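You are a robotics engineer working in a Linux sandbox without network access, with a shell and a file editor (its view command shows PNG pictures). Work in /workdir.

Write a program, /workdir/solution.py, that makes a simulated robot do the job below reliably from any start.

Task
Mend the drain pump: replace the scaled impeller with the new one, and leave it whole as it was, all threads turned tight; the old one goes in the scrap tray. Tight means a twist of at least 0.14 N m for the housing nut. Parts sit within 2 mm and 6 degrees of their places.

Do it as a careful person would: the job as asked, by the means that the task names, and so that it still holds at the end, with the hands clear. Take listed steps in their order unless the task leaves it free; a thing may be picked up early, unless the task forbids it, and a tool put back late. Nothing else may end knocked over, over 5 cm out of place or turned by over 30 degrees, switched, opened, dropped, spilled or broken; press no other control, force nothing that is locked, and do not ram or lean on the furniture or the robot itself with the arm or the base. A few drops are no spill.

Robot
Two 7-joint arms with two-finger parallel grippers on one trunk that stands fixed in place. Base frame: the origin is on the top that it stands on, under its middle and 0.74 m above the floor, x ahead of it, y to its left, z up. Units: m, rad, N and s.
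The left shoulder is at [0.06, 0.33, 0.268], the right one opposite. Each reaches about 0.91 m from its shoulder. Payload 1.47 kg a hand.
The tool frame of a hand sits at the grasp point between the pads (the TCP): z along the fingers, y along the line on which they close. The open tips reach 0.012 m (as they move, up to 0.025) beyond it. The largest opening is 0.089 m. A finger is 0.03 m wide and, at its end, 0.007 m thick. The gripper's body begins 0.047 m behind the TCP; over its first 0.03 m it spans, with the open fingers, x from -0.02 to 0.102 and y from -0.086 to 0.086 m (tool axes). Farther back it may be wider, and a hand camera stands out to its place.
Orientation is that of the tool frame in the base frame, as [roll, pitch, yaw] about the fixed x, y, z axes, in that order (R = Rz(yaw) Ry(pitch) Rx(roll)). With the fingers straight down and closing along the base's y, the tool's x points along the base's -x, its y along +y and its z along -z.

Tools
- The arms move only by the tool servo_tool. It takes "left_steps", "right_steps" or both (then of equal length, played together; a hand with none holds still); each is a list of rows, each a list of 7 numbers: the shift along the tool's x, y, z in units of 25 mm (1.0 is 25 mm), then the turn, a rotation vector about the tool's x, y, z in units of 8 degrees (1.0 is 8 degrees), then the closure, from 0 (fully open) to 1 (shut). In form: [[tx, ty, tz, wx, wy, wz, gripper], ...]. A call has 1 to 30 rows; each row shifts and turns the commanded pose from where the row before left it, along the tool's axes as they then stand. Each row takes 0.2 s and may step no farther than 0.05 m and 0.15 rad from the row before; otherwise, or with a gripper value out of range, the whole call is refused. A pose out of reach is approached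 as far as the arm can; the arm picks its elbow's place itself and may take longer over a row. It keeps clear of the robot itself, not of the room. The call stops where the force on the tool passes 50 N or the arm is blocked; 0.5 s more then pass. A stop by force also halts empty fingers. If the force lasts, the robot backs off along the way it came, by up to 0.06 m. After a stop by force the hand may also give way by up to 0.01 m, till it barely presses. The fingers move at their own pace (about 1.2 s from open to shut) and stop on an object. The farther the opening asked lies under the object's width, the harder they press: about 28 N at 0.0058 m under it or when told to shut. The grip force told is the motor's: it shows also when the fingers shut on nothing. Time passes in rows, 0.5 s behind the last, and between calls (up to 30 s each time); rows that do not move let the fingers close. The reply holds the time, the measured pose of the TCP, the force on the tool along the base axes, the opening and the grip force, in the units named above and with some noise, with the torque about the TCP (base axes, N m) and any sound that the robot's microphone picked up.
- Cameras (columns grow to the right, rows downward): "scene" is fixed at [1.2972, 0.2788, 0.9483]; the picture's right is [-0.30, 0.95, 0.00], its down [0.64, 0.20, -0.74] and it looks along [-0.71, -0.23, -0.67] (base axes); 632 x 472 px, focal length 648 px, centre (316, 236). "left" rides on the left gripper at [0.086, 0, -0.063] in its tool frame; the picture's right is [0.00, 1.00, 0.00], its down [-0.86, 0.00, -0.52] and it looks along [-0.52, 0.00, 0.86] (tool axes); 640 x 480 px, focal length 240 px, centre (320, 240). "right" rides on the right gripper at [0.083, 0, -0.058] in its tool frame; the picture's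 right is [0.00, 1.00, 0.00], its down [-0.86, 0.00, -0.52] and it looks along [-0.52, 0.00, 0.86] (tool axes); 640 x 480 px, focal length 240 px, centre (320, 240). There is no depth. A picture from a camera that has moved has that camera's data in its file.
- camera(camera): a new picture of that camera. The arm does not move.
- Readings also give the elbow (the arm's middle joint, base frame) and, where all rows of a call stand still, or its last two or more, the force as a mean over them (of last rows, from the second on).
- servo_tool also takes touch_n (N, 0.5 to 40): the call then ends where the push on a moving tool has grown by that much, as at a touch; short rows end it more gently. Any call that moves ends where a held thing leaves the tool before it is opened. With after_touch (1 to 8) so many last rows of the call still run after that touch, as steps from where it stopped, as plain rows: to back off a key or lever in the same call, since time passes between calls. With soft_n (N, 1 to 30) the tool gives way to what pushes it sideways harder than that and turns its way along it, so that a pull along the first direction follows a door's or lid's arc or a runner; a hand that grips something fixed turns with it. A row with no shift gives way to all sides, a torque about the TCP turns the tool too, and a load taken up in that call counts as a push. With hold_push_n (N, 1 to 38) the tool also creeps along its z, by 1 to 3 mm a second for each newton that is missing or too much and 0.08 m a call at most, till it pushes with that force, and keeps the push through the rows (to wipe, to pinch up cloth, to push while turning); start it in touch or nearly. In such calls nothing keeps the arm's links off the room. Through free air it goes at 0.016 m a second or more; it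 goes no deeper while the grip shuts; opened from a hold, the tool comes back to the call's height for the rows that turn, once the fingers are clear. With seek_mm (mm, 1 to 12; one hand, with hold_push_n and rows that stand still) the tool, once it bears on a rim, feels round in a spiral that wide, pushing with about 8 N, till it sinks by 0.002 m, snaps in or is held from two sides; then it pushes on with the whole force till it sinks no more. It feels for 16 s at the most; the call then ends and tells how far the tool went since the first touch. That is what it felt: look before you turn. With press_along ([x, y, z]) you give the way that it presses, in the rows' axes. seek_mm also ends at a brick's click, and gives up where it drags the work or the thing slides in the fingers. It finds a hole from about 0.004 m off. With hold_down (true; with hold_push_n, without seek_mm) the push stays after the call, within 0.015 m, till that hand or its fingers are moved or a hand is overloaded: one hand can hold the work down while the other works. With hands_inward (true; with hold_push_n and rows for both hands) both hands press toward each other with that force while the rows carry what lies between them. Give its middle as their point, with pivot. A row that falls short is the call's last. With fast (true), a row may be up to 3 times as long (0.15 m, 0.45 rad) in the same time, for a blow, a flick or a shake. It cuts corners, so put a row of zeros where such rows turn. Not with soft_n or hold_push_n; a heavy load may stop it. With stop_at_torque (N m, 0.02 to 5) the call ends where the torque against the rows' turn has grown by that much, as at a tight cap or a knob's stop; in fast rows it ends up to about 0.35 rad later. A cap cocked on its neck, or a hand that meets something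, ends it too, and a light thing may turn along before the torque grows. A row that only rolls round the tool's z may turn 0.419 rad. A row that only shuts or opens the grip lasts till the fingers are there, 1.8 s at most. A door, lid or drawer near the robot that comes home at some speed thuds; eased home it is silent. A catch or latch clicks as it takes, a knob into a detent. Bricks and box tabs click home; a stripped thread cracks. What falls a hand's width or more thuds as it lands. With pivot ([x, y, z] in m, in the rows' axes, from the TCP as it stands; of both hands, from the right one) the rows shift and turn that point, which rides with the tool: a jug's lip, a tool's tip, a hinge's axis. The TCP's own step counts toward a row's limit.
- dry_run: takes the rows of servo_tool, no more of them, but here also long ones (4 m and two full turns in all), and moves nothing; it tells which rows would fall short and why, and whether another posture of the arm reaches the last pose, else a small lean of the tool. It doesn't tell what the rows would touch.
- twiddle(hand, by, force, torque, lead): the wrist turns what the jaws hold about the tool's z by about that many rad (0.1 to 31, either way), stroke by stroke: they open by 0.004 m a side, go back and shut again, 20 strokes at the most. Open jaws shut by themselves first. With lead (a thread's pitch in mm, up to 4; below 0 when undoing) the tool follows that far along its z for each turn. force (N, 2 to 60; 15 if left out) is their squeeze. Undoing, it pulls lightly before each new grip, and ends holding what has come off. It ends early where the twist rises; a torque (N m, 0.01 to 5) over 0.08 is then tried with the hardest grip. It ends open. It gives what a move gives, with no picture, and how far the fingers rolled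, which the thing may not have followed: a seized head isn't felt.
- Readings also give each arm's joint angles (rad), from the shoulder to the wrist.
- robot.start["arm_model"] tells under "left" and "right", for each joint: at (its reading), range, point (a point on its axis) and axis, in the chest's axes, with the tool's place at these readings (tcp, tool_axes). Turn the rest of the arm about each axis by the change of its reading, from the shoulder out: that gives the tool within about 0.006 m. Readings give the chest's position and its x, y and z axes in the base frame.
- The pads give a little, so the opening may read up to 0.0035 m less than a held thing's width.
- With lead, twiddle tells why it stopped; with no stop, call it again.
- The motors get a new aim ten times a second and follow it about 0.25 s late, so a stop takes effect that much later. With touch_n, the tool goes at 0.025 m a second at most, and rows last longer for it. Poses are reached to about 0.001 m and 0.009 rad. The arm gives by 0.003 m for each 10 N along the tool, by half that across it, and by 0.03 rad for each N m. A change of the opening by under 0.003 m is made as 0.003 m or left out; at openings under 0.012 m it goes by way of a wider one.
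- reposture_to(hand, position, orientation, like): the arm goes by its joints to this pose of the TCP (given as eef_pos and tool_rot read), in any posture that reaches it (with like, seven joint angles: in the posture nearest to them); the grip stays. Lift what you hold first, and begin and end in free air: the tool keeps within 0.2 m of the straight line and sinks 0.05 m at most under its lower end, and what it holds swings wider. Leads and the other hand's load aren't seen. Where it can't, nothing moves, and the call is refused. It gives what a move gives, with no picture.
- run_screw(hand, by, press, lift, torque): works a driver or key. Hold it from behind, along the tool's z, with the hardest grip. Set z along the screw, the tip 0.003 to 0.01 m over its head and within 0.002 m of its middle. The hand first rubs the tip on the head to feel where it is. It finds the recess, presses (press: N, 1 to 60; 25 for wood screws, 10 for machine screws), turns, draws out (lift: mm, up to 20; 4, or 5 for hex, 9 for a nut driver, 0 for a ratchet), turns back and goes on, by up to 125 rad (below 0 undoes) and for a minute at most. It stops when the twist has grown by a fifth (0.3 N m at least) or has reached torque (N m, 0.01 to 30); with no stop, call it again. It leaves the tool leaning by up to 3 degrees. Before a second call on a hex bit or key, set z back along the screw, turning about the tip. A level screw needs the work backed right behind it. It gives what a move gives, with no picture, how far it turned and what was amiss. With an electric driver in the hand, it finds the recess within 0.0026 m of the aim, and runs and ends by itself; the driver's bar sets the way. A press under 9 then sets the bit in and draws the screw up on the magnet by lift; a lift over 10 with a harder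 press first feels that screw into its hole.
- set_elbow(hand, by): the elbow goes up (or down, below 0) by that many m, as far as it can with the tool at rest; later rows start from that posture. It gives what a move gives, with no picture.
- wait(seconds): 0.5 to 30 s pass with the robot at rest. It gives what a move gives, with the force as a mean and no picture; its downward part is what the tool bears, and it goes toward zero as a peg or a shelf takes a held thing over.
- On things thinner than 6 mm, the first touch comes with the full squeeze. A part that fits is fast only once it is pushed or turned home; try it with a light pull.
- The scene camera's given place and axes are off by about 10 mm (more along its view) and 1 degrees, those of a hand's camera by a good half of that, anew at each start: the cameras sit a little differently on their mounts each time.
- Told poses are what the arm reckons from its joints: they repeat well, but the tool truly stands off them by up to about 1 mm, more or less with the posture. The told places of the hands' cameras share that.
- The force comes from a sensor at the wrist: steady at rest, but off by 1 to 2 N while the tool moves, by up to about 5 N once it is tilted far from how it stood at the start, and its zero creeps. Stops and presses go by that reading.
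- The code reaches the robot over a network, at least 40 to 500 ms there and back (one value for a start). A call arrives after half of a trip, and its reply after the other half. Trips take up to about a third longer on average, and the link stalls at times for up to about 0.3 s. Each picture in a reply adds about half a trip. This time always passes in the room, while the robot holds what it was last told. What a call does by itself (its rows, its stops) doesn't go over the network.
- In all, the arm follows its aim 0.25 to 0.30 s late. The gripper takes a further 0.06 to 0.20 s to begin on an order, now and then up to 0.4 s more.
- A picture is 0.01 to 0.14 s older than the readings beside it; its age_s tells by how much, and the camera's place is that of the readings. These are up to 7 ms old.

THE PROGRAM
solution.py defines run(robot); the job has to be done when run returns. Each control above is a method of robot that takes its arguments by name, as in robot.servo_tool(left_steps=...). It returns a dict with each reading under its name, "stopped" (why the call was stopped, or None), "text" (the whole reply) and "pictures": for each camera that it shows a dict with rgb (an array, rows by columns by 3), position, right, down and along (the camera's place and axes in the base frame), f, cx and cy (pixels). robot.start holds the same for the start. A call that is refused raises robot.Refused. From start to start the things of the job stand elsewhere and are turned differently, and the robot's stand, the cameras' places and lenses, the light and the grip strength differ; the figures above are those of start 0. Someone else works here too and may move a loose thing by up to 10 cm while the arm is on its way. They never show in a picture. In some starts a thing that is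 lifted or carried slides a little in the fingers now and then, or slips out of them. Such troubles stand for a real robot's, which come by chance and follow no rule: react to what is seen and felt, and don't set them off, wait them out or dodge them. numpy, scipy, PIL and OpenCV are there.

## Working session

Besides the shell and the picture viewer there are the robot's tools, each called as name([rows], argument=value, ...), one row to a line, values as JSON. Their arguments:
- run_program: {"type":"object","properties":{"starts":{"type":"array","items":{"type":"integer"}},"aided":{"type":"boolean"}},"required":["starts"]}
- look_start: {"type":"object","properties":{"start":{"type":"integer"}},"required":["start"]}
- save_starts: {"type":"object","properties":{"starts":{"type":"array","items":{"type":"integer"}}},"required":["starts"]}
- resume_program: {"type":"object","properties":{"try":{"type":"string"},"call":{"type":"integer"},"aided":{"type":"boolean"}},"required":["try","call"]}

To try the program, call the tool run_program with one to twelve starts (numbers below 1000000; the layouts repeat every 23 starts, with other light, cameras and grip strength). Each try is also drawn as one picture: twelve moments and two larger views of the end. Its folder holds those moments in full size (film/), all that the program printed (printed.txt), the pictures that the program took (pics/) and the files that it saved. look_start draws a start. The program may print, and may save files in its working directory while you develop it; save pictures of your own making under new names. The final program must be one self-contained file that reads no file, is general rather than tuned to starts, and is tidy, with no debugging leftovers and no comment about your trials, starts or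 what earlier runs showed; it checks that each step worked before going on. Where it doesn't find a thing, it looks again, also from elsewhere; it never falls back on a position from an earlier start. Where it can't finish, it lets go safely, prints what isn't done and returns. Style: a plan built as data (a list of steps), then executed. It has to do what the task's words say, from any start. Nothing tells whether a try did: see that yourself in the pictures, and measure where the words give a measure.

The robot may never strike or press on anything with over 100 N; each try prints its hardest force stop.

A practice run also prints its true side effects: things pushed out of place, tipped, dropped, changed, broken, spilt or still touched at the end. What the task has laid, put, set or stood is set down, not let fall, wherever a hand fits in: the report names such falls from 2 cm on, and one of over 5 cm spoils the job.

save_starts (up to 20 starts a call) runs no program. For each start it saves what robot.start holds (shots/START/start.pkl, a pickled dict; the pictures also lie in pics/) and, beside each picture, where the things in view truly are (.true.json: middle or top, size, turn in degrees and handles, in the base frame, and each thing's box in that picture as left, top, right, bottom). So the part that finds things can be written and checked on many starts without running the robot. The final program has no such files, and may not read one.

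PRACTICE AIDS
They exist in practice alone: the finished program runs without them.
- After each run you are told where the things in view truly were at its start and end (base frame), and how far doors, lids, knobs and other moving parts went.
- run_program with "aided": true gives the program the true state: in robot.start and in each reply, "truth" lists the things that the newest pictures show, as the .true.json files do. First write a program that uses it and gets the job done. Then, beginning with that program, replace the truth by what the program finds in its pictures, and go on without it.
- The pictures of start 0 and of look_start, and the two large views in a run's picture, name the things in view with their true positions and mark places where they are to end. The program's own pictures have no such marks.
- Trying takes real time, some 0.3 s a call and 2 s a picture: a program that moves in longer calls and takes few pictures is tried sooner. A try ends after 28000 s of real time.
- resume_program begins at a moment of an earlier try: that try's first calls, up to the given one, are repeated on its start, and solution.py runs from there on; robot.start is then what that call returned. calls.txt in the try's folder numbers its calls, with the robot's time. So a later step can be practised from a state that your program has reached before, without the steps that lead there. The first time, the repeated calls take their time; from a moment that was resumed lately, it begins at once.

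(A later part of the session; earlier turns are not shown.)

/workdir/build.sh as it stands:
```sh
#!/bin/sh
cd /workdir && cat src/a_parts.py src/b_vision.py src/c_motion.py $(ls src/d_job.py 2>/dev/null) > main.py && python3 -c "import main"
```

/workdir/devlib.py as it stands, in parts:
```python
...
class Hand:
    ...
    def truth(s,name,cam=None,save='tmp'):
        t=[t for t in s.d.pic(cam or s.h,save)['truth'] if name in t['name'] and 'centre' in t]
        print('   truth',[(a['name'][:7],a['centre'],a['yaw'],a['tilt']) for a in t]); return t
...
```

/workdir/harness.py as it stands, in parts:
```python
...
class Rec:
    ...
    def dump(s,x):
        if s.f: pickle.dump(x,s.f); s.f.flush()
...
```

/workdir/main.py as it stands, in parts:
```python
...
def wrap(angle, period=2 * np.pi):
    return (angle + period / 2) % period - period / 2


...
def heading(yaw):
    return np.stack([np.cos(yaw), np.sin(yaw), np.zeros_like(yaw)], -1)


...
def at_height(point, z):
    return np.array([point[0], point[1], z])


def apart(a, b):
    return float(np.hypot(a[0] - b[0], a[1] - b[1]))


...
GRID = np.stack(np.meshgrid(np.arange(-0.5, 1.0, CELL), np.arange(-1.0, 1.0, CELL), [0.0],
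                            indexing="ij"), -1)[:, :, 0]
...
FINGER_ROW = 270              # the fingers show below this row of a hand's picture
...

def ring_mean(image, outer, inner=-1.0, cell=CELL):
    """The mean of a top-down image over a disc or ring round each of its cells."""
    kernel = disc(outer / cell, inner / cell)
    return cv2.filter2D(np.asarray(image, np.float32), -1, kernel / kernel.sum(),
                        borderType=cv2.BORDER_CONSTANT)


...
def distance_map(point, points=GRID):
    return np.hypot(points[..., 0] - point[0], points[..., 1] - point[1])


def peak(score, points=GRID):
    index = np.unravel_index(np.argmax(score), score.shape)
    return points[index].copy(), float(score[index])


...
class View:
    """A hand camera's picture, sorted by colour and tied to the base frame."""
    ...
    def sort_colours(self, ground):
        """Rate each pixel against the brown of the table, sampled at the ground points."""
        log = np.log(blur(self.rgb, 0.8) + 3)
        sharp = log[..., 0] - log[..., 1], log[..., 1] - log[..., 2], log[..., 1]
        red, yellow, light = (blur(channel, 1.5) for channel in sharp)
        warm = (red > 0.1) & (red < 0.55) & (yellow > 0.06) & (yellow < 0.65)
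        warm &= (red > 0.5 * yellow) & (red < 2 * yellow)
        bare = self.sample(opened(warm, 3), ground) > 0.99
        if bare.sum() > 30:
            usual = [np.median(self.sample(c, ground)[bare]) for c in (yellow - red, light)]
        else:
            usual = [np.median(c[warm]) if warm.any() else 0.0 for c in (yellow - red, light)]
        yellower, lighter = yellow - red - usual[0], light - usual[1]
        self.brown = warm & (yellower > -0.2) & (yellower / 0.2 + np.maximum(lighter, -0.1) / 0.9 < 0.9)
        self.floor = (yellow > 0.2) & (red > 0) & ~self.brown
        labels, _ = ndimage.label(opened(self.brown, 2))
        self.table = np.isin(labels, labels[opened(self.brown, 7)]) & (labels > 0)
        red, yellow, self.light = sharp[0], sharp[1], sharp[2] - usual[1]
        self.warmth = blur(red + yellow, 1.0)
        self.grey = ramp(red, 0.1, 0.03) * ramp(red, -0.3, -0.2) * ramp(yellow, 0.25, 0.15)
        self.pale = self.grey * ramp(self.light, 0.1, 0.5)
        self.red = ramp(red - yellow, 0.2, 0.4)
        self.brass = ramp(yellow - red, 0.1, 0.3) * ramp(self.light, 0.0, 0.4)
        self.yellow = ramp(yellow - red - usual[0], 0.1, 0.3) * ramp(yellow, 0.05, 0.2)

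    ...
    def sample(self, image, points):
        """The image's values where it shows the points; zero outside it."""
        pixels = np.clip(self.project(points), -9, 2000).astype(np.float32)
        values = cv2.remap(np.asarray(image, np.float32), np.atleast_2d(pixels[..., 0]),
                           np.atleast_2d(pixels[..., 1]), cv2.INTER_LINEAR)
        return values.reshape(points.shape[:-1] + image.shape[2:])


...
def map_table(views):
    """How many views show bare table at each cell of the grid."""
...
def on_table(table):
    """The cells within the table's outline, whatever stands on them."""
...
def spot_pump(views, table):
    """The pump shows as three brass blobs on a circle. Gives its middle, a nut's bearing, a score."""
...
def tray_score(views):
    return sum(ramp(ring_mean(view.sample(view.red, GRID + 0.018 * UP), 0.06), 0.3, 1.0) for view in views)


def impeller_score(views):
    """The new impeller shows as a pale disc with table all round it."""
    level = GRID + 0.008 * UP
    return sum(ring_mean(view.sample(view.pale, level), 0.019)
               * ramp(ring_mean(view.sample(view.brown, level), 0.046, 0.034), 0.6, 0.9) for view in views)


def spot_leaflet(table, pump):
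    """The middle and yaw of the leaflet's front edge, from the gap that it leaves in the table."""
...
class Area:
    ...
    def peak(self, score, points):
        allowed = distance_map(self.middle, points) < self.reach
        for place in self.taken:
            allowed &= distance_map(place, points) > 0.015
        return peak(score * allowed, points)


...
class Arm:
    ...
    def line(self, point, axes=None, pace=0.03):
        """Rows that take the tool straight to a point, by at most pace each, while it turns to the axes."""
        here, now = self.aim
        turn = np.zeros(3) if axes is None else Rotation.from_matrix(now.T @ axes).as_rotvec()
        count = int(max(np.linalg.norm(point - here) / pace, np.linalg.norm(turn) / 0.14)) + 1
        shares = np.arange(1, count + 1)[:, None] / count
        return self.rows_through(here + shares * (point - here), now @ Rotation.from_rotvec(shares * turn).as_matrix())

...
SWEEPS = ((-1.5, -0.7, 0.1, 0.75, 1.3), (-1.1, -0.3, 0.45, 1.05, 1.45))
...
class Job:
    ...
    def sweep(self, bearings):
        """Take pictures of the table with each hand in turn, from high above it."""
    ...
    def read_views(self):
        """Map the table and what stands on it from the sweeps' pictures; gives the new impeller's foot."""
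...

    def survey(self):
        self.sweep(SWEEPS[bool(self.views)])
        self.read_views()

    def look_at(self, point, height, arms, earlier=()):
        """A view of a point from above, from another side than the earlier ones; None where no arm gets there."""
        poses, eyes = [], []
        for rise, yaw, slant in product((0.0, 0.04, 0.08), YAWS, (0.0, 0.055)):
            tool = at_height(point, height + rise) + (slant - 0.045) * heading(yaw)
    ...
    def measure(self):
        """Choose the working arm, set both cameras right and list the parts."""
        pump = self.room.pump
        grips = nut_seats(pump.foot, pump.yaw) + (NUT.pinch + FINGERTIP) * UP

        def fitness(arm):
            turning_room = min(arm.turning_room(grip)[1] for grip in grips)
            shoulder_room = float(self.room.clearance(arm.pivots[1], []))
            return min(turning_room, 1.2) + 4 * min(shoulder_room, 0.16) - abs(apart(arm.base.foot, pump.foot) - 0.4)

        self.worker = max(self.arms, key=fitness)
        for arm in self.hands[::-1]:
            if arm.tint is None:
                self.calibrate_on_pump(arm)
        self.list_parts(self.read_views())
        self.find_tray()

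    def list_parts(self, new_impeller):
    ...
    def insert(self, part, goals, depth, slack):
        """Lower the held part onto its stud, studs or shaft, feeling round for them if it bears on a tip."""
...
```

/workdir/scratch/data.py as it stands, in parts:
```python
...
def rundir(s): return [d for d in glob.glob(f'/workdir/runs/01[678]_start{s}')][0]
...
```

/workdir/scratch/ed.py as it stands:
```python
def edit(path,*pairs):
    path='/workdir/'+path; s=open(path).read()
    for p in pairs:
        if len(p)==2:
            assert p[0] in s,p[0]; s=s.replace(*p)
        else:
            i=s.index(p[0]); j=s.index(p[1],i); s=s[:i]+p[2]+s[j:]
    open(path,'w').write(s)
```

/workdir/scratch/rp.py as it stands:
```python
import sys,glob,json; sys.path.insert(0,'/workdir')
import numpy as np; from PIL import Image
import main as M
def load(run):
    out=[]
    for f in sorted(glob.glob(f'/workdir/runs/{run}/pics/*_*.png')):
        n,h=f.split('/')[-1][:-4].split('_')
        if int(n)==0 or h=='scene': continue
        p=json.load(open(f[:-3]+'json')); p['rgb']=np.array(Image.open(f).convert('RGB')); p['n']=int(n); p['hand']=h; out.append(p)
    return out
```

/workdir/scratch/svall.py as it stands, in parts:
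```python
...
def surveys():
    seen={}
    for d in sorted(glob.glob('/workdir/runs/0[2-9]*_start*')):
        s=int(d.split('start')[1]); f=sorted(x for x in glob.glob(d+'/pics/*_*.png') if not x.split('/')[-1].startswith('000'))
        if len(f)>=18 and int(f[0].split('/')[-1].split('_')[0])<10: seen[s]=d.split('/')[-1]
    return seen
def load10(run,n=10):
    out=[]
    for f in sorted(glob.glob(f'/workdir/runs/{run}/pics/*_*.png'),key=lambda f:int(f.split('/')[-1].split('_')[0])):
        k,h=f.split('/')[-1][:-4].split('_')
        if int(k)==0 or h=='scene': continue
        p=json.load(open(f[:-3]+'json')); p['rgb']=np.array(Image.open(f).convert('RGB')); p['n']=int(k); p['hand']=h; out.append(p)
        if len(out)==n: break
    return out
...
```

View /tmp/s.png

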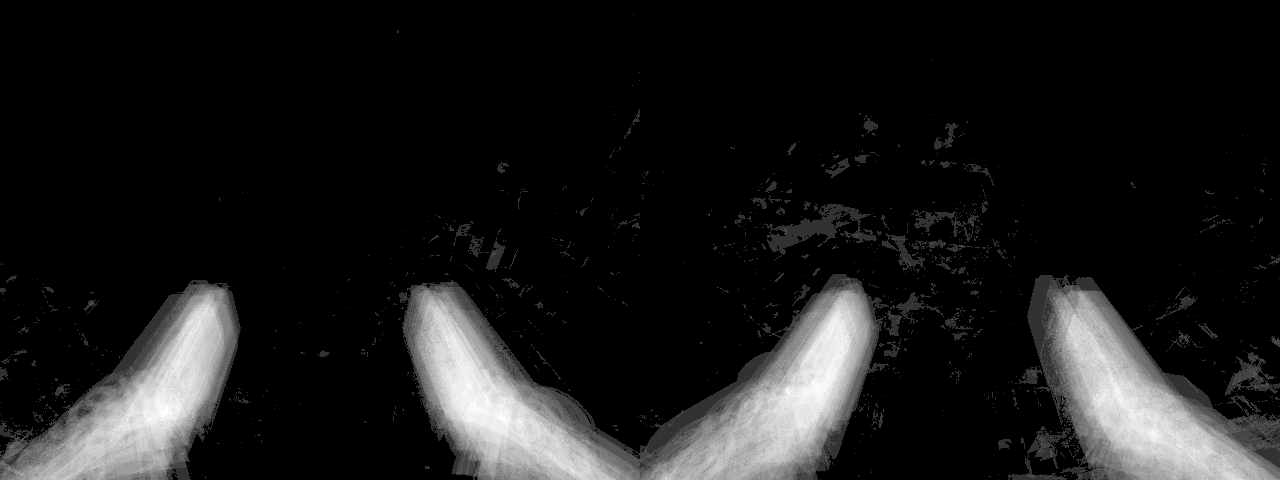

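```bash
cd /workdir; cat > scratch/cast.py <<'E'
import sys; sys.path.insert(0,'/workdir/scratch')
from svall import *
st=pickle.load(open(data.rundir(0)+'/start.pkl','rb'))
out=[]
for s,run in surveys().items():
    P=load10(run,18 if s!=431 else 60); T=data.truth(s%23); (c,yaw),=T['pump housing'][:1]; mid=M.at_height(c,0)-0.006*M.heading(np.radians(yaw-90))
    cal=P[-8:]; P=P[:10]
    for h,sy in(('left',1),('right',-1)):
        V=[M.View(p,np.zeros(6)) for p in P if p['hand']==h]
        ry=lambda c:(np.log(c[0]+3)-np.log(c[1]+3),np.log(c[1]+3)-np.log(c[2]+3),np.log(c[1]+3))
        tab=np.median([np.median(v.rgb[v.table],0) for v in V if v.table.any()],0)
        pts=np.array([(0.06,sy*0.33,z) for z in np.linspace(0.02,0.16,30)])
        w=np.vstack([v.sample(v.rgb,pts) for v in V]); ok=(w.max(1)<245)&(w.min(1)>70); l=np.log(w[ok]+3)
        wh=(np.median(l[:,0]-l[:,1]),np.median(l[:,1]-l[:,2]),ok.mean())
        C=[M.View(p,np.zeros(6)) for p in cal if p['hand']==h]
        fl=M.at_height(mid,0.065)+0.056*M.heading(np.array(M.YAWS)); f=np.log(np.vstack([v.sample(v.rgb,fl) for v in C])+3) if C else np.zeros((1,3))
        f=(np.median(f[:,0]-f[:,1]),np.median(f[:,1]-f[:,2]),np.median(f[:,1]))
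        out.append((s,sy,*ry(tab),*wh,*f))
out=np.array(out); np.save('/tmp/cast.npy',out); print(out[np.argsort(out[:,2]+out[:,3])])
for a,b in ((2,8),(3,9),(5,8),(6,9),(5,2),(6,3)): print(a,b,'sd',out[:,b].std().round(3),'resid',(out[:,b]-out[:,a]).std().round(3),'mean',(out[:,b]-out[:,a]).mean().round(3))
E
timeout 550 python3 scratch/cast.py
```

```text
[[300.     -1.      0.211   0.152   4.159  -0.074  -0.083   0.6    -0.102  -0.076   4.947]
 [215.      1.      0.183   0.201   4.344  -0.086  -0.043   0.8    -0.136  -0.042   5.009]
 [307.      1.      0.239   0.177   4.304  -0.067  -0.068   0.8    -0.12   -0.075   4.972]
 [427.      1.      0.236   0.182   4.094  -0.045  -0.059   1.     -0.111  -0.074   4.632]
 [220.      1.      0.209   0.235   3.761  -0.087  -0.05    0.987  -0.164  -0.053   4.275]
 [308.     -1.      0.198   0.247   4.159  -0.081  -0.057   1.     -0.158  -0.057   4.915]
 [424.      1.      0.229   0.219   4.19   -0.039  -0.008   0.8    -0.093  -0.037   4.89 ]
 [319.     -1.      0.221   0.233   4.344  -0.089  -0.049   0.307  -0.122  -0.045   5.03 ]
 [429.      1.      0.177   0.277   4.127  -0.065  -0.019   0.8    -0.108   0.008   4.449]
 [303.      1.      0.221   0.236   4.394  -0.074  -0.081   0.173  -0.137  -0.069   5.18 ]
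 [307.     -1.      0.251   0.205   4.248  -0.072  -0.068   1.     -0.124  -0.077   4.993]
 [215.     -1.      0.216   0.242   4.369  -0.083  -0.06    0.667  -0.148  -0.053   5.033]
 [416.     -1.      0.211   0.267   4.159  -0.14   -0.1     0.647  -0.145  -0.053   4.803]
 [427.     -1.      0.247   0.236   4.043  -0.056  -0.073   0.833  -0.127  -0.077   4.636]
 [300.      1.      0.261   0.234   4.205  -0.081  -0.069   0.993  -0.122  -0.059   4.939]
 [319.      1.      0.25    0.253   4.205  -0.064  -0.054   0.587  -0.126  -0.042   5.053]
 [419.      1.      0.234   0.281   3.97   -0.116  -0.084   0.567  -0.162  -0.069   4.715]
 [305.     -1.      0.236   0.28    3.807  -0.115  -0.043   0.987  -0.147  -0.018   4.679]
 [416.      1.      0.284   0.241   4.248  -0.03   -0.035   0.533  -0.091  -0.061   5.016]
 [425.     -1.      0.249   0.281   3.97   -0.069  -0.043   0.8    -0.12   -0.018   4.673]
 [428.      1.      0.232   0.302   4.234  -0.063  -0.04    0.767  -0.139  -0.024   5.034]
 [315.     -1.      0.264   0.281   3.97   -0.073  -0.071   0.793  -0.097  -0.037   4.747]
 [308.      1.      0.244   0.303   4.174  -0.034  -0.022   1.     -0.119  -0.023   4.939]
 [428.     -1.      0.214   0.336   4.143  -0.048  -0.011   1.     -0.114   0.012   4.868]
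 [424.     -1.      0.283   0.276   4.06   -0.073  -0.055   0.4    -0.081  -0.028   4.847]
 [211.      1.      0.257   0.312   3.714  -0.071  -0.056   0.947  -0.169  -0.063   4.54 ]
 [207.      1.      0.256   0.325   4.277  -0.067   0.01    0.887  -0.117   0.003   4.98 ]
 [219.     -1.      0.288   0.294   3.932  -0.075  -0.061   0.687  -0.102  -0.03    4.764]
 [219.      1.      0.278   0.307   3.97   -0.08   -0.07    1.     -0.137  -0.043   4.89 ]
 [414.      1.      0.267   0.325   4.277  -0.057  -0.009   0.647  -0.101  -0.005   5.074]
 [211.     -1.      0.288   0.31    3.807  -0.092  -0.069   0.993  -0.066   0.008   4.684]
 [419.     -1.      0.31    0.288   3.784  -0.051  -0.033   1.     -0.109  -0.025   4.541]
 [303.     -1.      0.318   0.288   4.159   0.017  -0.011   1.     -0.032  -0.006   5.058]
 [302.      1.      0.278   0.334   4.394  -0.034  -0.021   0.4    -0.05    0.018   4.875]
 [421.     -1.      0.288   0.329   4.043  -0.032  -0.015   0.887  -0.073   0.01    4.825]
 [305.      1.      0.266   0.363   3.829  -0.13   -0.079   0.667  -0.16   -0.048   4.498]
 [421.      1.      0.301   0.329   4.043  -0.05   -0.001   0.973  -0.11   -0.009   4.787]
 [302.     -1.      0.316   0.317   4.248  -0.02   -0.004   0.74   -0.043   0.026   4.893]
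 [431.     -1.      0.307   0.329   3.912  -0.086  -0.059   0.587  -0.089  -0.001   4.66 ]
 [216.     -1.      0.334   0.307   3.97   -0.039  -0.027   0.8    -0.061   0.009   4.476]
 [315.      1.      0.315   0.325   3.989  -0.031  -0.059   0.807  -0.085  -0.031   4.774]
 [207.     -1.      0.334   0.307   4.22    0.015  -0.014   0.547  -0.009   0.025   5.081]
 [208.      1.      0.293   0.35    3.784  -0.075  -0.051   0.987  -0.107  -0.016   4.691]
 [414.     -1.      0.278   0.366   4.317  -0.058  -0.017   0.453  -0.097   0.02    5.153]
 [220.     -1.      0.28    0.389   3.434  -0.071  -0.035   1.     -0.135  -0.016   4.27 ]
 [208.     -1.      0.357   0.336   3.555  -0.029  -0.029   1.     -0.065  -0.002   4.436]
 [216.      1.      0.365   0.34    4.078  -0.07   -0.039   0.66   -0.093   0.009   4.587]
 [210.     -1.      0.354   0.361   3.497  -0.052   0.012   1.      0.19    0.279   4.092]
 [429.     -1.      0.372   0.376   3.932   0.004  -0.001   0.887  -0.049   0.038   4.346]
 [425.      1.      0.405   0.386   3.912   0.021  -0.022   1.     -0.032  -0.001   4.837]
 [210.      1.      0.342   0.463   3.296  -0.079  -0.066   1.     -0.128  -0.024   4.075]
 [431.      1.      0.405   0.405   3.738   0.031  -0.006   1.     -0.013   0.034   4.661]]
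2 8 sd 0.056 resid 0.047 mean -0.373
3 9 sd 0.053 resid 0.055 mean -0.314
5 8 sd 0.056 resid 0.045 mean -0.04
6 9 sd 0.053 resid 0.04 mean 0.023
5 2 sd 0.054 resid 0.042 mean 0.333
6 3 sd 0.061 resid 0.056 mean 0.337
```

```bash
cd /workdir; cat > /tmp/e.py <<'E'
import sys; sys.path.insert(0,'/workdir/scratch')
from ed import edit
edit('src/b_vision.py',
('''def ring_mean(''','''def beside_jaws(shape):
    """The pixels of a hand's picture that show neither the wide open fingers nor the gripper's body."""
    rows, columns = np.indices(shape)
    below, out = rows - FINGER_ROW, np.abs(columns - shape[1] / 2)
    return (below < 0) | ((below < 155) & ((out < 65) | (out > 150 + 1.2 * below)))


def ring_mean('''),
('''        warm &= (red > 0.5 * yellow) & (red < 2 * yellow)
''','''        scene = beside_jaws(warm.shape)
        warm &= (red > 0.5 * yellow) & (red < 2 * yellow) & scene
'''),
('''(red > 0) & ~self.brown''','''(red > 0) & ~self.brown & scene'''))
edit('src/d_job.py',
('''    def survey(self):
        self.sweep(SWEEPS[bool(self.views)])
        self.read_views()
''','''    def survey(self):
        """Map the table from the pictures so far, or else from more of them; gives the new impeller's foot."""
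        if self.views:
            with suppress(Trouble):
                return self.read_views()
        self.sweep(SWEEPS[bool(self.views)])
        return self.read_views()
'''),("self.list_parts(self.read_views())","self.list_parts(self.survey())"))
E
python3 /tmp/e.py && ./build.sh; cat > scratch/svt.py <<'E'
import sys; sys.path.insert(0,'/workdir/scratch')
from svall import *
import importlib.util
mod=sys.argv[1]; part=int(sys.argv[2]); augs=sys.argv[3].split(',')
spec=importlib.util.spec_from_file_location('mm',mod); M=importlib.util.module_from_spec(spec); sys.modules['mm']=M; spec.loader.exec_module(M)
AUG=dict(n=(0,0,1,0),w=(.06,.05,1,0),c=(-.06,-.05,1,0),wd=(.06,.05,.7,2),g=(-.04,.05,1,0),m=(.04,-.05,1,0),b=(0,0,1.35,0))
def aug(p,a,rng):
    r,y,g,n=AUG[a]; q=dict(p); q['rgb']=np.clip(p['rgb']*np.exp([r,0,-y])*g+rng.normal(0,n+1e-9,p['rgb'].shape),0,255).round(); return q
cases=[(s,load10(run)) for s,run in surveys().items()][part::2]
for s,P in cases:
    T=data.truth(s%23); (c,yaw),=T['pump housing'][:1]; mid=M.at_height(c,0)-0.006*M.heading(np.radians(yaw-90)); line=[]
    leaf=min(T['leaflet'],key=lambda l:M.apart(l[0],mid))
    for a in augs:
        rng=np.random.default_rng(0); V=[M.View(aug(p,a,rng),np.zeros(6)) for p in P]
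        table=M.map_table(V); pm,b,sc=M.spot_pump(V,table); el=M.on_table(table)&(M.distance_map(mid)>0.09)
        tr,ts=M.peak(M.tray_score(V)*el); im,isc=M.peak(M.impeller_score(V)*el); lf=M.spot_leaflet(table,mid); bad=''
        if pm is None or M.apart(pm,mid)>0.015 or sc<1: bad+=' PUMP%.1f'%sc
        if M.apart(tr,T['scrap tray'][0][0])>0.03 or ts<1.5: bad+=' TRAY%.1f'%ts
        if M.apart(im,T['new impeller'][0][0])>0.015 or isc<0.6: bad+=' IMP%.1f'%isc
        if lf is None: bad+=' NOLEAF'; le=0
        else:
            ly=np.radians(leaf[1]); d=M.at_height(lf,0)+0.0965*M.heading(lf[2]+np.pi/2)-M.at_height(leaf[0],0); le=np.linalg.norm(d)*1e3; ye=abs(np.degrees(M.wrap(lf[2]-ly)))
            if le>22 or ye>4: bad+=' LEAF%.0f/%.0f'%(le,ye)
        line.append(f"{a}:{sc:.1f}/{isc:.1f}/{le:.0f}"+bad)
    print(s,' | '.join(line),flush=True)
E
(timeout 570 python3 scratch/svt.py main.py 0 n,w,c,wd > /tmp/a.txt 2>&1 & timeout 570 python3 scratch/svt.py main.py 1 n,w,c,wd > /tmp/b.txt 2>&1; wait); cat /tmp/a.txt /tmp/b.txt
```

```text
207 n:3.8/5.5/20 | w:3.9/4.5/21 | c:3.9/5.5/17 | wd:3.7/4.2/21
Traceback (most recent call last):
  File "/workdir/scratch/svt.py", line 12, in <module>
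    leaf=min(T['leaflet'],key=lambda l:M.apart(l[0],mid))
             ~^^^^^^^^^^^
KeyError: 'leaflet'
Traceback (most recent call last):
  File "/workdir/scratch/svt.py", line 12, in <module>
    leaf=min(T['leaflet'],key=lambda l:M.apart(l[0],mid))
             ~^^^^^^^^^^^
KeyError: 'leaflet'
```

```bash
cd /workdir; cat > /tmp/t.py <<'E'
import sys; sys.path.insert(0,'/workdir/scratch')
from svall import *
R={}
for s in range(23):
    T=data.truth(s); (c,yaw),=T['pump housing'][:1]; V=[M.View(o['pic'],np.zeros(6)) for o in data.survey(s)]
    lf=M.spot_leaflet(M.map_table(V),np.array(c)); R[s]=lf
    l=min(T.get('leaflet',[((9,9,9),0)]),key=lambda l:M.apart(l[0],c))
    print(s,lf, (M.at_height(lf,0)+0.0765*M.heading(lf[2]+np.pi/2)-M.at_height(l[0],0))[:2]*1e3,round(np.degrees(M.wrap(lf[2]-np.radians(l[1]))),1))
pickle.dump(R,open('/workdir/scratch/leaf.pkl','wb'))
E
timeout 500 python3 /tmp/t.py
python3 - <<'E'
import sys; sys.path.insert(0,'/workdir/scratch')
from ed import edit
edit('scratch/svt.py',("    leaf=min(T['leaflet'],key=lambda l:M.apart(l[0],mid))\n","    leaf=pickle.load(open('/workdir/scratch/leaf.pkl','rb'))[s%23]\n"),
("            ly=np.radians","            if le>22","            le=M.apart(lf,leaf)*1e3; ye=abs(np.degrees(M.wrap(lf[2]-leaf[2])))\n"))
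E
```

```text
0 [0.314 0.192 0.797] [ 5.28 -9.54] -0.3
1 [-0.046  0.304  1.386] [-9121.199 -8681.949] 79.4
2 [0.3   0.178 0.822] [ 7.976 -7.908] 0.1
3 [-0.09   0.026  1.603] [-9166.461 -8976.448] 91.8
4 [-0.09  -0.024  1.611] [-9166.439 -9027.059] 92.3
5 [-0.048  0.276  1.596] [-9124.477 -8725.891] 91.4
6 [-0.062  0.268  1.555] [-9138.49  -8730.776] 89.1
7 [0.328 0.212 0.99 ] [ 7.024 -6.056] 0.8
8 [0.396 0.148 4.825] [-16.985  -3.395] 0.5
9 [-0.106  0.17   1.466] [-9182.081 -8822.004] 84.0
10 [0.284 0.172 0.806] [ 3.816 -0.019] 0.2
11 [-0.06   0.304  1.571] [-9136.5 -8696. ] 90.0
12 [-0.096 -0.03   1.676] [-9172.081 -9037.996] 96.0
13 [ 0.356 -0.256  4.358] [-17.267   2.418] -0.3
14 [-0.096 -0.064  1.571] [-9172.5 -9064. ] 90.0
15 [ 0.374 -0.138  4.544] [-15.586  -0.846] -0.7
16 [-0.102 -0.034  1.636] [-9178.34  -9038.948] 93.7
17 [-0.078 -0.126  1.555] [-9154.49  -9124.776] 89.1
18 [-0.104 -0.086  1.491] [-9180.255 -9079.887] 85.4
19 [-0.112 -0.118  1.474] [-9188.142 -9110.612] 84.5
20 [-0.074  0.036  1.587] [-9150.49  -8965.224] 90.9
21 [ 0.394 -0.272  4.769] [-20.623  -2.663] -0.8
22 [0.272 0.154 0.854] [ -3.662 -13.728] 2.9
```

```bash
cd /workdir; (timeout 570 python3 scratch/svt.py main.py 0 n,w,c,wd > /tmp/a.txt 2>&1 & timeout 570 python3 scratch/svt.py main.py 1 n,w,c,wd > /tmp/b.txt 2>&1; wait); cat /tmp/a.txt /tmp/b.txt
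```

```text
207 n:3.8/5.5/10 | w:3.9/4.5/11 | c:3.9/5.5/7 | wd:3.7/4.2/11
210 n:3.9/2.3/124 LEAF124/46 | w:3.8/2.4/148 LEAF148/50 | c:3.9/2.3/12 | wd:3.7/2.3/132 LEAF132/48
215 n:2.8/0.9/4 IMP0.9 | w:2.8/1.8/7 | c:2.9/0.6/4 IMP0.6 | wd:2.7/1.7/4
219 n:4.8/3.0/6 | w:4.8/3.0/7 | c:4.8/2.8/2 | wd:4.7/3.0/7
300 n:3.8/4.0/7 | w:3.8/4.2/4 | c:3.8/3.8/7 | wd:3.7/4.1/2
303 n:2.6/3.5/9 | w:2.6/2.8/8 | c:2.7/3.6/14 | wd:2.5/2.7/8
307 n:1.6/0.7/15 | w:1.7/1.4/17 | c:1.7/0.4/13 IMP0.4 | wd:1.6/1.3/19
315 n:2.3/2.0/16 IMP2.0 | w:2.4/2.0/21 | c:2.4/2.0/14 IMP2.0 | wd:2.3/2.0/21
414 n:4.5/5.8/8 | w:4.6/5.8/11 | c:4.5/5.8/6 | wd:4.4/5.7/11
419 n:3.8/4.0/11 | w:3.8/4.0/10 | c:3.8/3.8/13 | wd:3.7/4.0/10
424 n:4.0/4.7/4 IMP4.7 | w:3.9/4.7/4 IMP4.7 | c:4.0/4.5/6 IMP4.5 | wd:3.9/4.7/4 IMP4.7
427 n:2.0/3.8/6 | w:2.1/4.0/3 | c:2.1/3.3/8 | wd:1.9/3.8/4
429 n:2.2/4.3/11 | w:2.2/4.1/11 | c:2.2/4.2/13 | wd:2.1/4.1/11
208 n:4.2/4.0/4 LEAF4/5 | w:4.2/4.0/2 LEAF2/5 | c:4.2/4.0/7 LEAF7/5 | wd:4.1/4.0/3 LEAF3/5
211 n:2.7/2.5/0 | w:2.8/3.1/2 | c:2.7/1.6/3 | wd:2.7/3.0/2
216 n:3.1/4.8/3 | w:3.1/4.7/8 | c:3.1/4.7/0 | wd:3.0/4.7/6
220 n:2.8/4.7/11 | w:2.8/4.8/10 | c:2.8/4.1/14 | wd:2.8/4.6/10
302 n:2.4/3.6/4 | w:2.5/3.3/2 | c:2.5/3.6/3 | wd:2.4/3.2/4
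305 n:4.2/5.1/17 | w:4.3/5.3/14 | c:4.2/4.0/52 LEAF52/14 | wd:4.2/5.3/50 LEAF50/14
308 n:3.4/3.9/9 | w:3.4/4.4/8 | c:3.3/3.4/8 | wd:3.3/4.3/8
319 n:3.8/4.7/13 | w:3.8/4.8/8 | c:3.8/4.4/13 | wd:3.7/4.8/8
416 n:3.8/5.1/7 | w:3.7/5.2/7 | c:3.8/4.7/8 | wd:3.7/5.1/8
421 n:3.0/3.7/14 | w:3.1/3.7/11 | c:3.0/3.6/16 | wd:2.9/3.6/11
425 n:3.9/5.0/6 | w:3.9/4.3/4 | c:3.9/5.0/8 | wd:3.8/4.3/4
428 n:2.9/4.5/16 | w:2.9/4.8/18 | c:2.9/4.2/14 | wd:2.9/4.7/20
431 n:4.3/4.3/4 | w:4.2/3.5/6 | c:4.3/4.4/3 | wd:4.2/3.6/7
```

```bash
cd /workdir; cat > scratch/svshow.py <<'E'
import sys; sys.path.insert(0,'/workdir/scratch')
from svall import *
AUG=dict(n=(0,0,1,0),w=(.06,.05,1,0),c=(-.06,-.05,1,0),wd=(.06,.05,.7,2),g=(-.04,.05,1,0),m=(.04,-.05,1,0),b=(0,0,1.35,0))
def aug(p,a,rng):
    r,y,g,n=AUG[a]; q=dict(p); q['rgb']=np.clip(p['rgb']*np.exp([r,0,-y])*g+rng.normal(0,n+1e-9,p['rgb'].shape),0,255).round(); return q
S=surveys(); T=[]; L=pickle.load(open('/workdir/scratch/leaf.pkl','rb'))
for arg in sys.argv[1:]:
    s,a=arg.split(':'); s=int(s); rng=np.random.default_rng(0); V=[M.View(aug(p,a,rng),np.zeros(6)) for p in load10(S[s])]
    table=M.map_table(V); g=np.clip(table/table.max(),0,1)**0.5*255; im=np.dstack([g,g,(table>0)*255]).astype(np.uint8)
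    mid=np.array(data.truth(s%23)['pump housing'][0][0])
    for lf,col in((L[s%23],(0,255,0)),(M.spot_leaflet(table,mid),(255,0,0))):
        if lf is None: continue
        pts=[M.at_height(lf,0)+u*0.21*M.heading(lf[2])+v*0.193*M.heading(lf[2]+np.pi/2) for u,v in((-1,0),(1,0),(1,1),(-1,1))]
        cv2.polylines(im,[((np.array(pts)[:,:2]-M.GRID[0,0,:2])/M.CELL)[:,::-1].round().astype(np.int32)],True,col,1)
    im=np.ascontiguousarray(im[:300,40:460][::-1,::-1]); cv2.putText(im,arg,(5,15),0,.5,(255,255,0)); T.append(im)
T+=[T[0]*0]*(-len(T)%3); cv2.imwrite('/tmp/s.png',np.vstack([np.hstack(T[i:i+3]) for i in range(0,len(T),3)])[:,:,::-1])
E
python3 scratch/svshow.py 210:n 210:c 305:n 305:c 208:n 215:n 307:n 315:n 428:n
```

```text
(no output)
```

View /tmp/s.png

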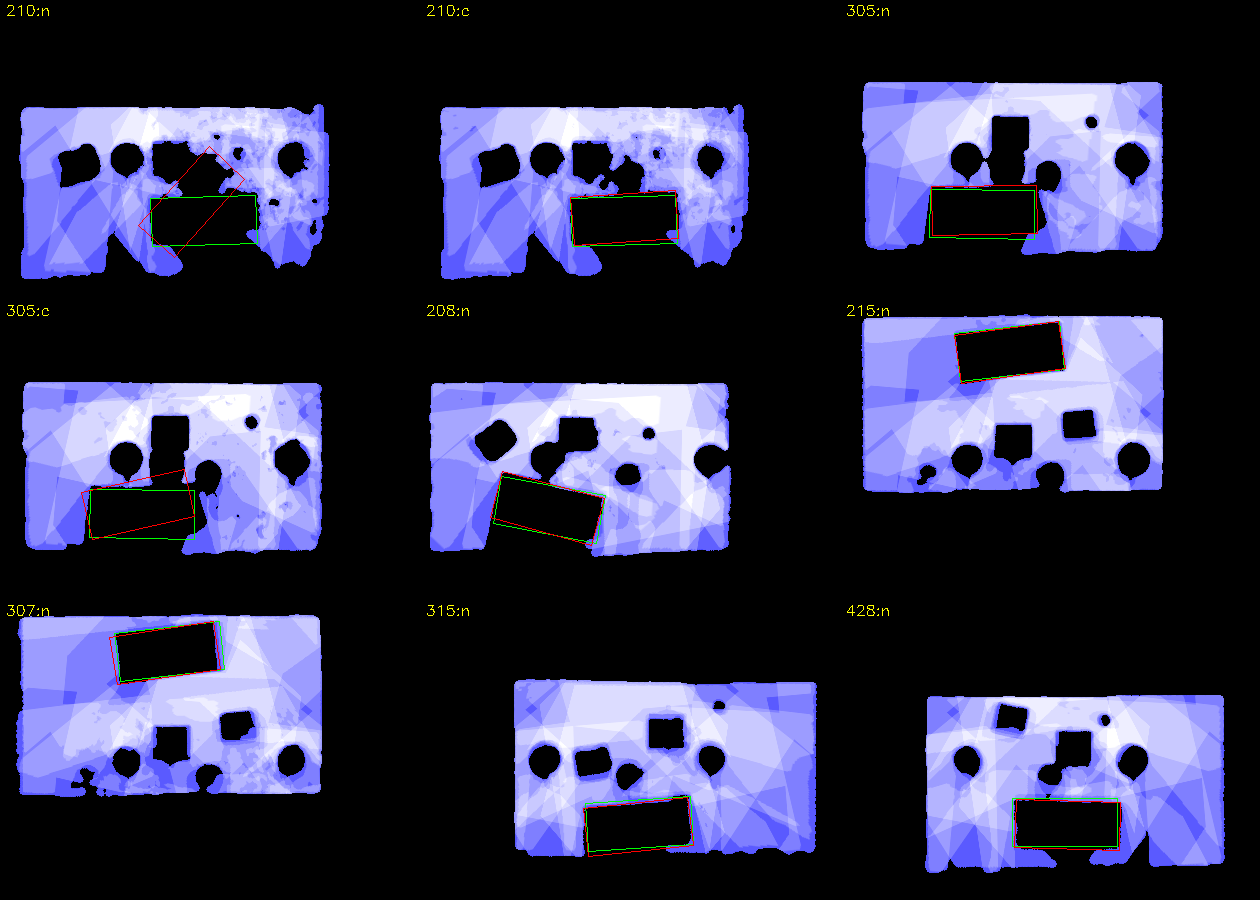

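```bash
cd /workdir; ls; wc -l src/*.py; cat src/a_parts.py
```

```text
__pycache__
build.sh
devlib.py
harness.py
main.py
main_v1.py
pics
probes.py
runs
scratch
shots
solution.py
src
src_v1
start0
  251 src/a_parts.py
  458 src/b_vision.py
  506 src/c_motion.py
  685 src/d_job.py
 1900 total
"""Mend the drain pump: swap its scaled impeller for the new one and scrap the old one.

Both hand cameras survey the table. The arm that stands better to the pump does the work;
the other one passes an impeller across where the first cannot reach. A part that slips or is
moved is searched for, stood up again and taken anew. Lengths are in metres and angles in
radians, in the robot's base frame. The steps are listed in PLAN, at the end.
"""
from contextlib import suppress
from dataclasses import dataclass, field, replace
from itertools import islice, product

import cv2
import numpy as np
from scipy import ndimage
from scipy.optimize import least_squares
from scipy.spatial.transform import Rotation

UP = np.array([0.0, 0.0, 1.0])
YAWS = tuple(np.radians(np.arange(0, 360, 15)))


class Trouble(Exception):
    """A step did not work out; it may be tried again."""


class Refusal(Trouble):
    """The robot would not take a call."""


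class NoWay(Trouble):
    """An arm has no clear way to where it should go."""


class DeadEnd(Exception):
    """The job cannot be finished."""


# ---------------------------------------------------------------------------- geometry

def wrap(angle, period=2 * np.pi):
    return (angle + period / 2) % period - period / 2


def ramp(value, zero, one):
    return np.clip((value - zero) / (one - zero), 0, 1)


def unit(vector):
    return vector / np.linalg.norm(vector, axis=-1, keepdims=True)


def heading(yaw):
    return np.stack([np.cos(yaw), np.sin(yaw), np.zeros_like(yaw)], -1)


def leaning(yaw, lean):
    """The direction that leans from the vertical towards yaw."""
    return np.sin(lean) * heading(yaw) + np.cos(lean) * UP


def azimuth(vector):
    return np.arctan2(vector[..., 1], vector[..., 0])


def at_height(point, z):
    return np.array([point[0], point[1], z])


def apart(a, b):
    return float(np.hypot(a[0] - b[0], a[1] - b[1]))


def pointing_down(yaw, tilt=0.0):
    """Tool axes with the fingers down and the camera towards yaw; tilt raises the camera."""
    return Rotation.from_euler("ZYX", [yaw, -tilt, np.pi]).as_matrix()


def yaw_of(axes):
    return azimuth(axes[..., 0])


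def tilt_of(axes):
    return float(np.arcsin(axes[2, 0]))


def corner_gap(out, over):
    """Distance from a corner, given the distances from its two faces; below zero inside."""
    return np.hypot(np.maximum(out, 0), np.maximum(over, 0)) + np.minimum(np.maximum(out, over), 0)


def lowest(foot, axis, drums):
    """The height of the lowest point of a stack of drums."""
    return min(foot[2] + end * axis[2] - radius * np.hypot(*axis[:2]) for radius, *ends in drums for end in ends)


# ---------------------------------------------------------------------------- the pump and its parts

@dataclass(frozen=True)
class Kind:
    """The shape of a part that stands on its foot and is gripped by its neck, the topmost drum."""
    drums: tuple      # radius, bottom and top of the cylinders that it is made of
    bores: tuple      # radius and height of the holes in its ends
    rests: tuple      # leans, in degrees, at which it comes to lie
    steady: float     # lean, in degrees, from which it surely drops back on its foot
    radius: float     # of the room that it takes up when it stands
    pinch: float      # height of the fingertips above the foot
    opening: float    # opening of the jaws on their way down
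    seat: float       # height of the foot in the assembled pump
    guide: float      # height of the tips of the studs or the shaft that lead it there

    @property
    def neck(self):
        return 2 * self.drums[-1][0]

    @property
    def height(self):
        return self.drums[-1][2]


NUT = Kind(drums=((0.007, 0.0, 0.019), (0.011, 0.019, 0.029)),
           bores=((0.0027, 0.0), (0.0027, 0.029)), rests=(0, 84, 180), steady=8,
           radius=0.011, pinch=0.0205, opening=0.033, seat=0.065, guide=0.080)
HOUSING = Kind(drums=((0.063, 0.0, 0.005), (0.034, 0.005, 0.023), (0.016, 0.023, 0.050)),
               bores=((0.0115, 0.050),), rests=(0, 25, 55), steady=45,
               radius=0.076, pinch=0.031, opening=0.052, seat=0.060, guide=0.080)
IMPELLER = Kind(drums=((0.024, 0.0, 0.004), (0.017, 0.004, 0.013), (0.0075, 0.013, 0.026)),
                bores=((0.003, 0.0),), rests=(0, 136), steady=55,
                radius=0.024, pinch=0.015, opening=0.030, seat=0.060, guide=0.076)

STUD_CIRCLE = 0.051
STUD_ANGLES = np.radians([180.0, 62.0, -62.0])    # from the outlet
PITCH = 0.001
THREAD_LENGTH = 0.006                             # from where a nut takes to its seat
THREAD_TURN = 2 * np.pi * THREAD_LENGTH / PITCH
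TIGHT = 0.14
VANE_HEIGHT = 0.013
PUMP_RADIUS = 0.078
TRAY_SIZE = (0.12, 0.10, 0.025)
TRAY_FLOOR = 0.004


@dataclass(eq=False)
class Thing:
    """Something on the table, as a stack of drums on an axis through its foot."""
    name: str
    foot: np.ndarray
    drums: tuple = ()
    yaw: float = 0.0
    axis: np.ndarray = field(default_factory=UP.copy)
    colour: callable = None      # rates a view's pixels for showing it

    @property
    def radius(self):
        return max(drum[0] for drum in self.drums)

    @property
    def lean(self):
        return float(np.arccos(np.clip(self.axis[2], -1, 1)))

    def gap(self, points):
        along = (points - self.foot) @ self.axis
        out = np.linalg.norm(points - self.foot - along[..., None] * self.axis, axis=-1)
        return np.min([corner_gap(out - radius, np.maximum(along - top, bottom - along))
                       for radius, bottom, top in self.drums], 0)


@dataclass(eq=False)
class Box(Thing):
    """A box that stands on the table; a hollow one is only its four walls."""
    size: tuple = ()
    hollow: bool = False

    @property
    def radius(self):
        return float(np.hypot(*self.size[:2])) / 2

    def gap(self, points):
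        out = corner_gap(*(np.abs((points - self.foot) @ heading(self.yaw + turn)) - side / 2
                           for turn, side in zip((0.0, np.pi / 2), self.size)))
        return corner_gap(np.abs(out + 0.002) - 0.002 if self.hollow else out, points[..., 2] - self.size[2])


@dataclass(eq=False)
class Part(Thing):
    """A thing that the job moves."""
    kind: Kind = None
    locator: callable = None
    home: np.ndarray = None      # its foot in the assembled pump
    home_yaw: float = 0.0
    grip_yaws: tuple = YAWS      # yaws of the tool, from its own, at which it may be gripped
    place: str = "pump"          # "pump", "table", "hand", "tray", "lost", or "fallen" once it is found
    turned: float = 0.0          # how far a nut stands up its thread, from the seat

    @property
    def radius(self):
        return self.kind.radius

    @property
    def middle(self):
        return self.foot + self.kind.height / 2 * self.axis

    def gap(self, points):
        if self.kind is not HOUSING or self.place == "fallen":
            return super().gap(points)
        outlet = Thing("outlet", self.foot + 0.058 * heading(self.yaw), ((0.02, 0.0, 0.021),))
        return np.minimum(super().gap(points), outlet.gap(points))


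def nut_seats(middle, yaw):
    return at_height(middle, NUT.seat) + STUD_CIRCLE * heading(yaw + STUD_ANGLES)


def pump_body(middle, yaw):
    """What stays of the pump when its parts are off; yaw is the outlet's."""
    studs = [Thing("stud", at_height(seat, 0.0), ((0.003, HOUSING.seat, NUT.guide),))
             for seat in nut_seats(middle, yaw)]
    return [Box("base plate", middle - 0.004 * heading(yaw), yaw=yaw, size=(0.13, 0.14, 0.012)),
            Box("motor", middle + 0.012 * heading(yaw), yaw=yaw, size=(0.072, 0.056, 0.052)),
            Thing("backing plate and shaft", middle, ((0.063, 0.052, IMPELLER.seat), (0.004, 0.0, IMPELLER.guide))),
            *studs]


@dataclass
class Posture:
    """A pose of the tool with the joint angles that give it."""
    point: np.ndarray
    axes: np.ndarray
    joints: np.ndarray

    def backed(self, distance):
        return self.point - distance * self.axes[:, 2]


@dataclass
class Hold:
    """How a part sits in the jaws."""
    part: Part
    foot: np.ndarray             # in the tool frame
    axis: np.ndarray             # in the tool frame
    yaw: float                   # its yaw less the tool's
    width: float
    exact: bool                  # false for a part that was taken up as it had fallen


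def righting(axis):
    """The tilt of the tool that brings an axis, given in the tool frame, nearest to upright; and the lean left."""
    tilts = np.radians(np.arange(-33, 68.1, 0.5))
    rise = axis[0] * np.sin(tilts) - axis[2] * np.cos(tilts)
    return float(tilts[np.argmax(rise)]), float(np.arccos(min(rise.max(), 1.0)))
```

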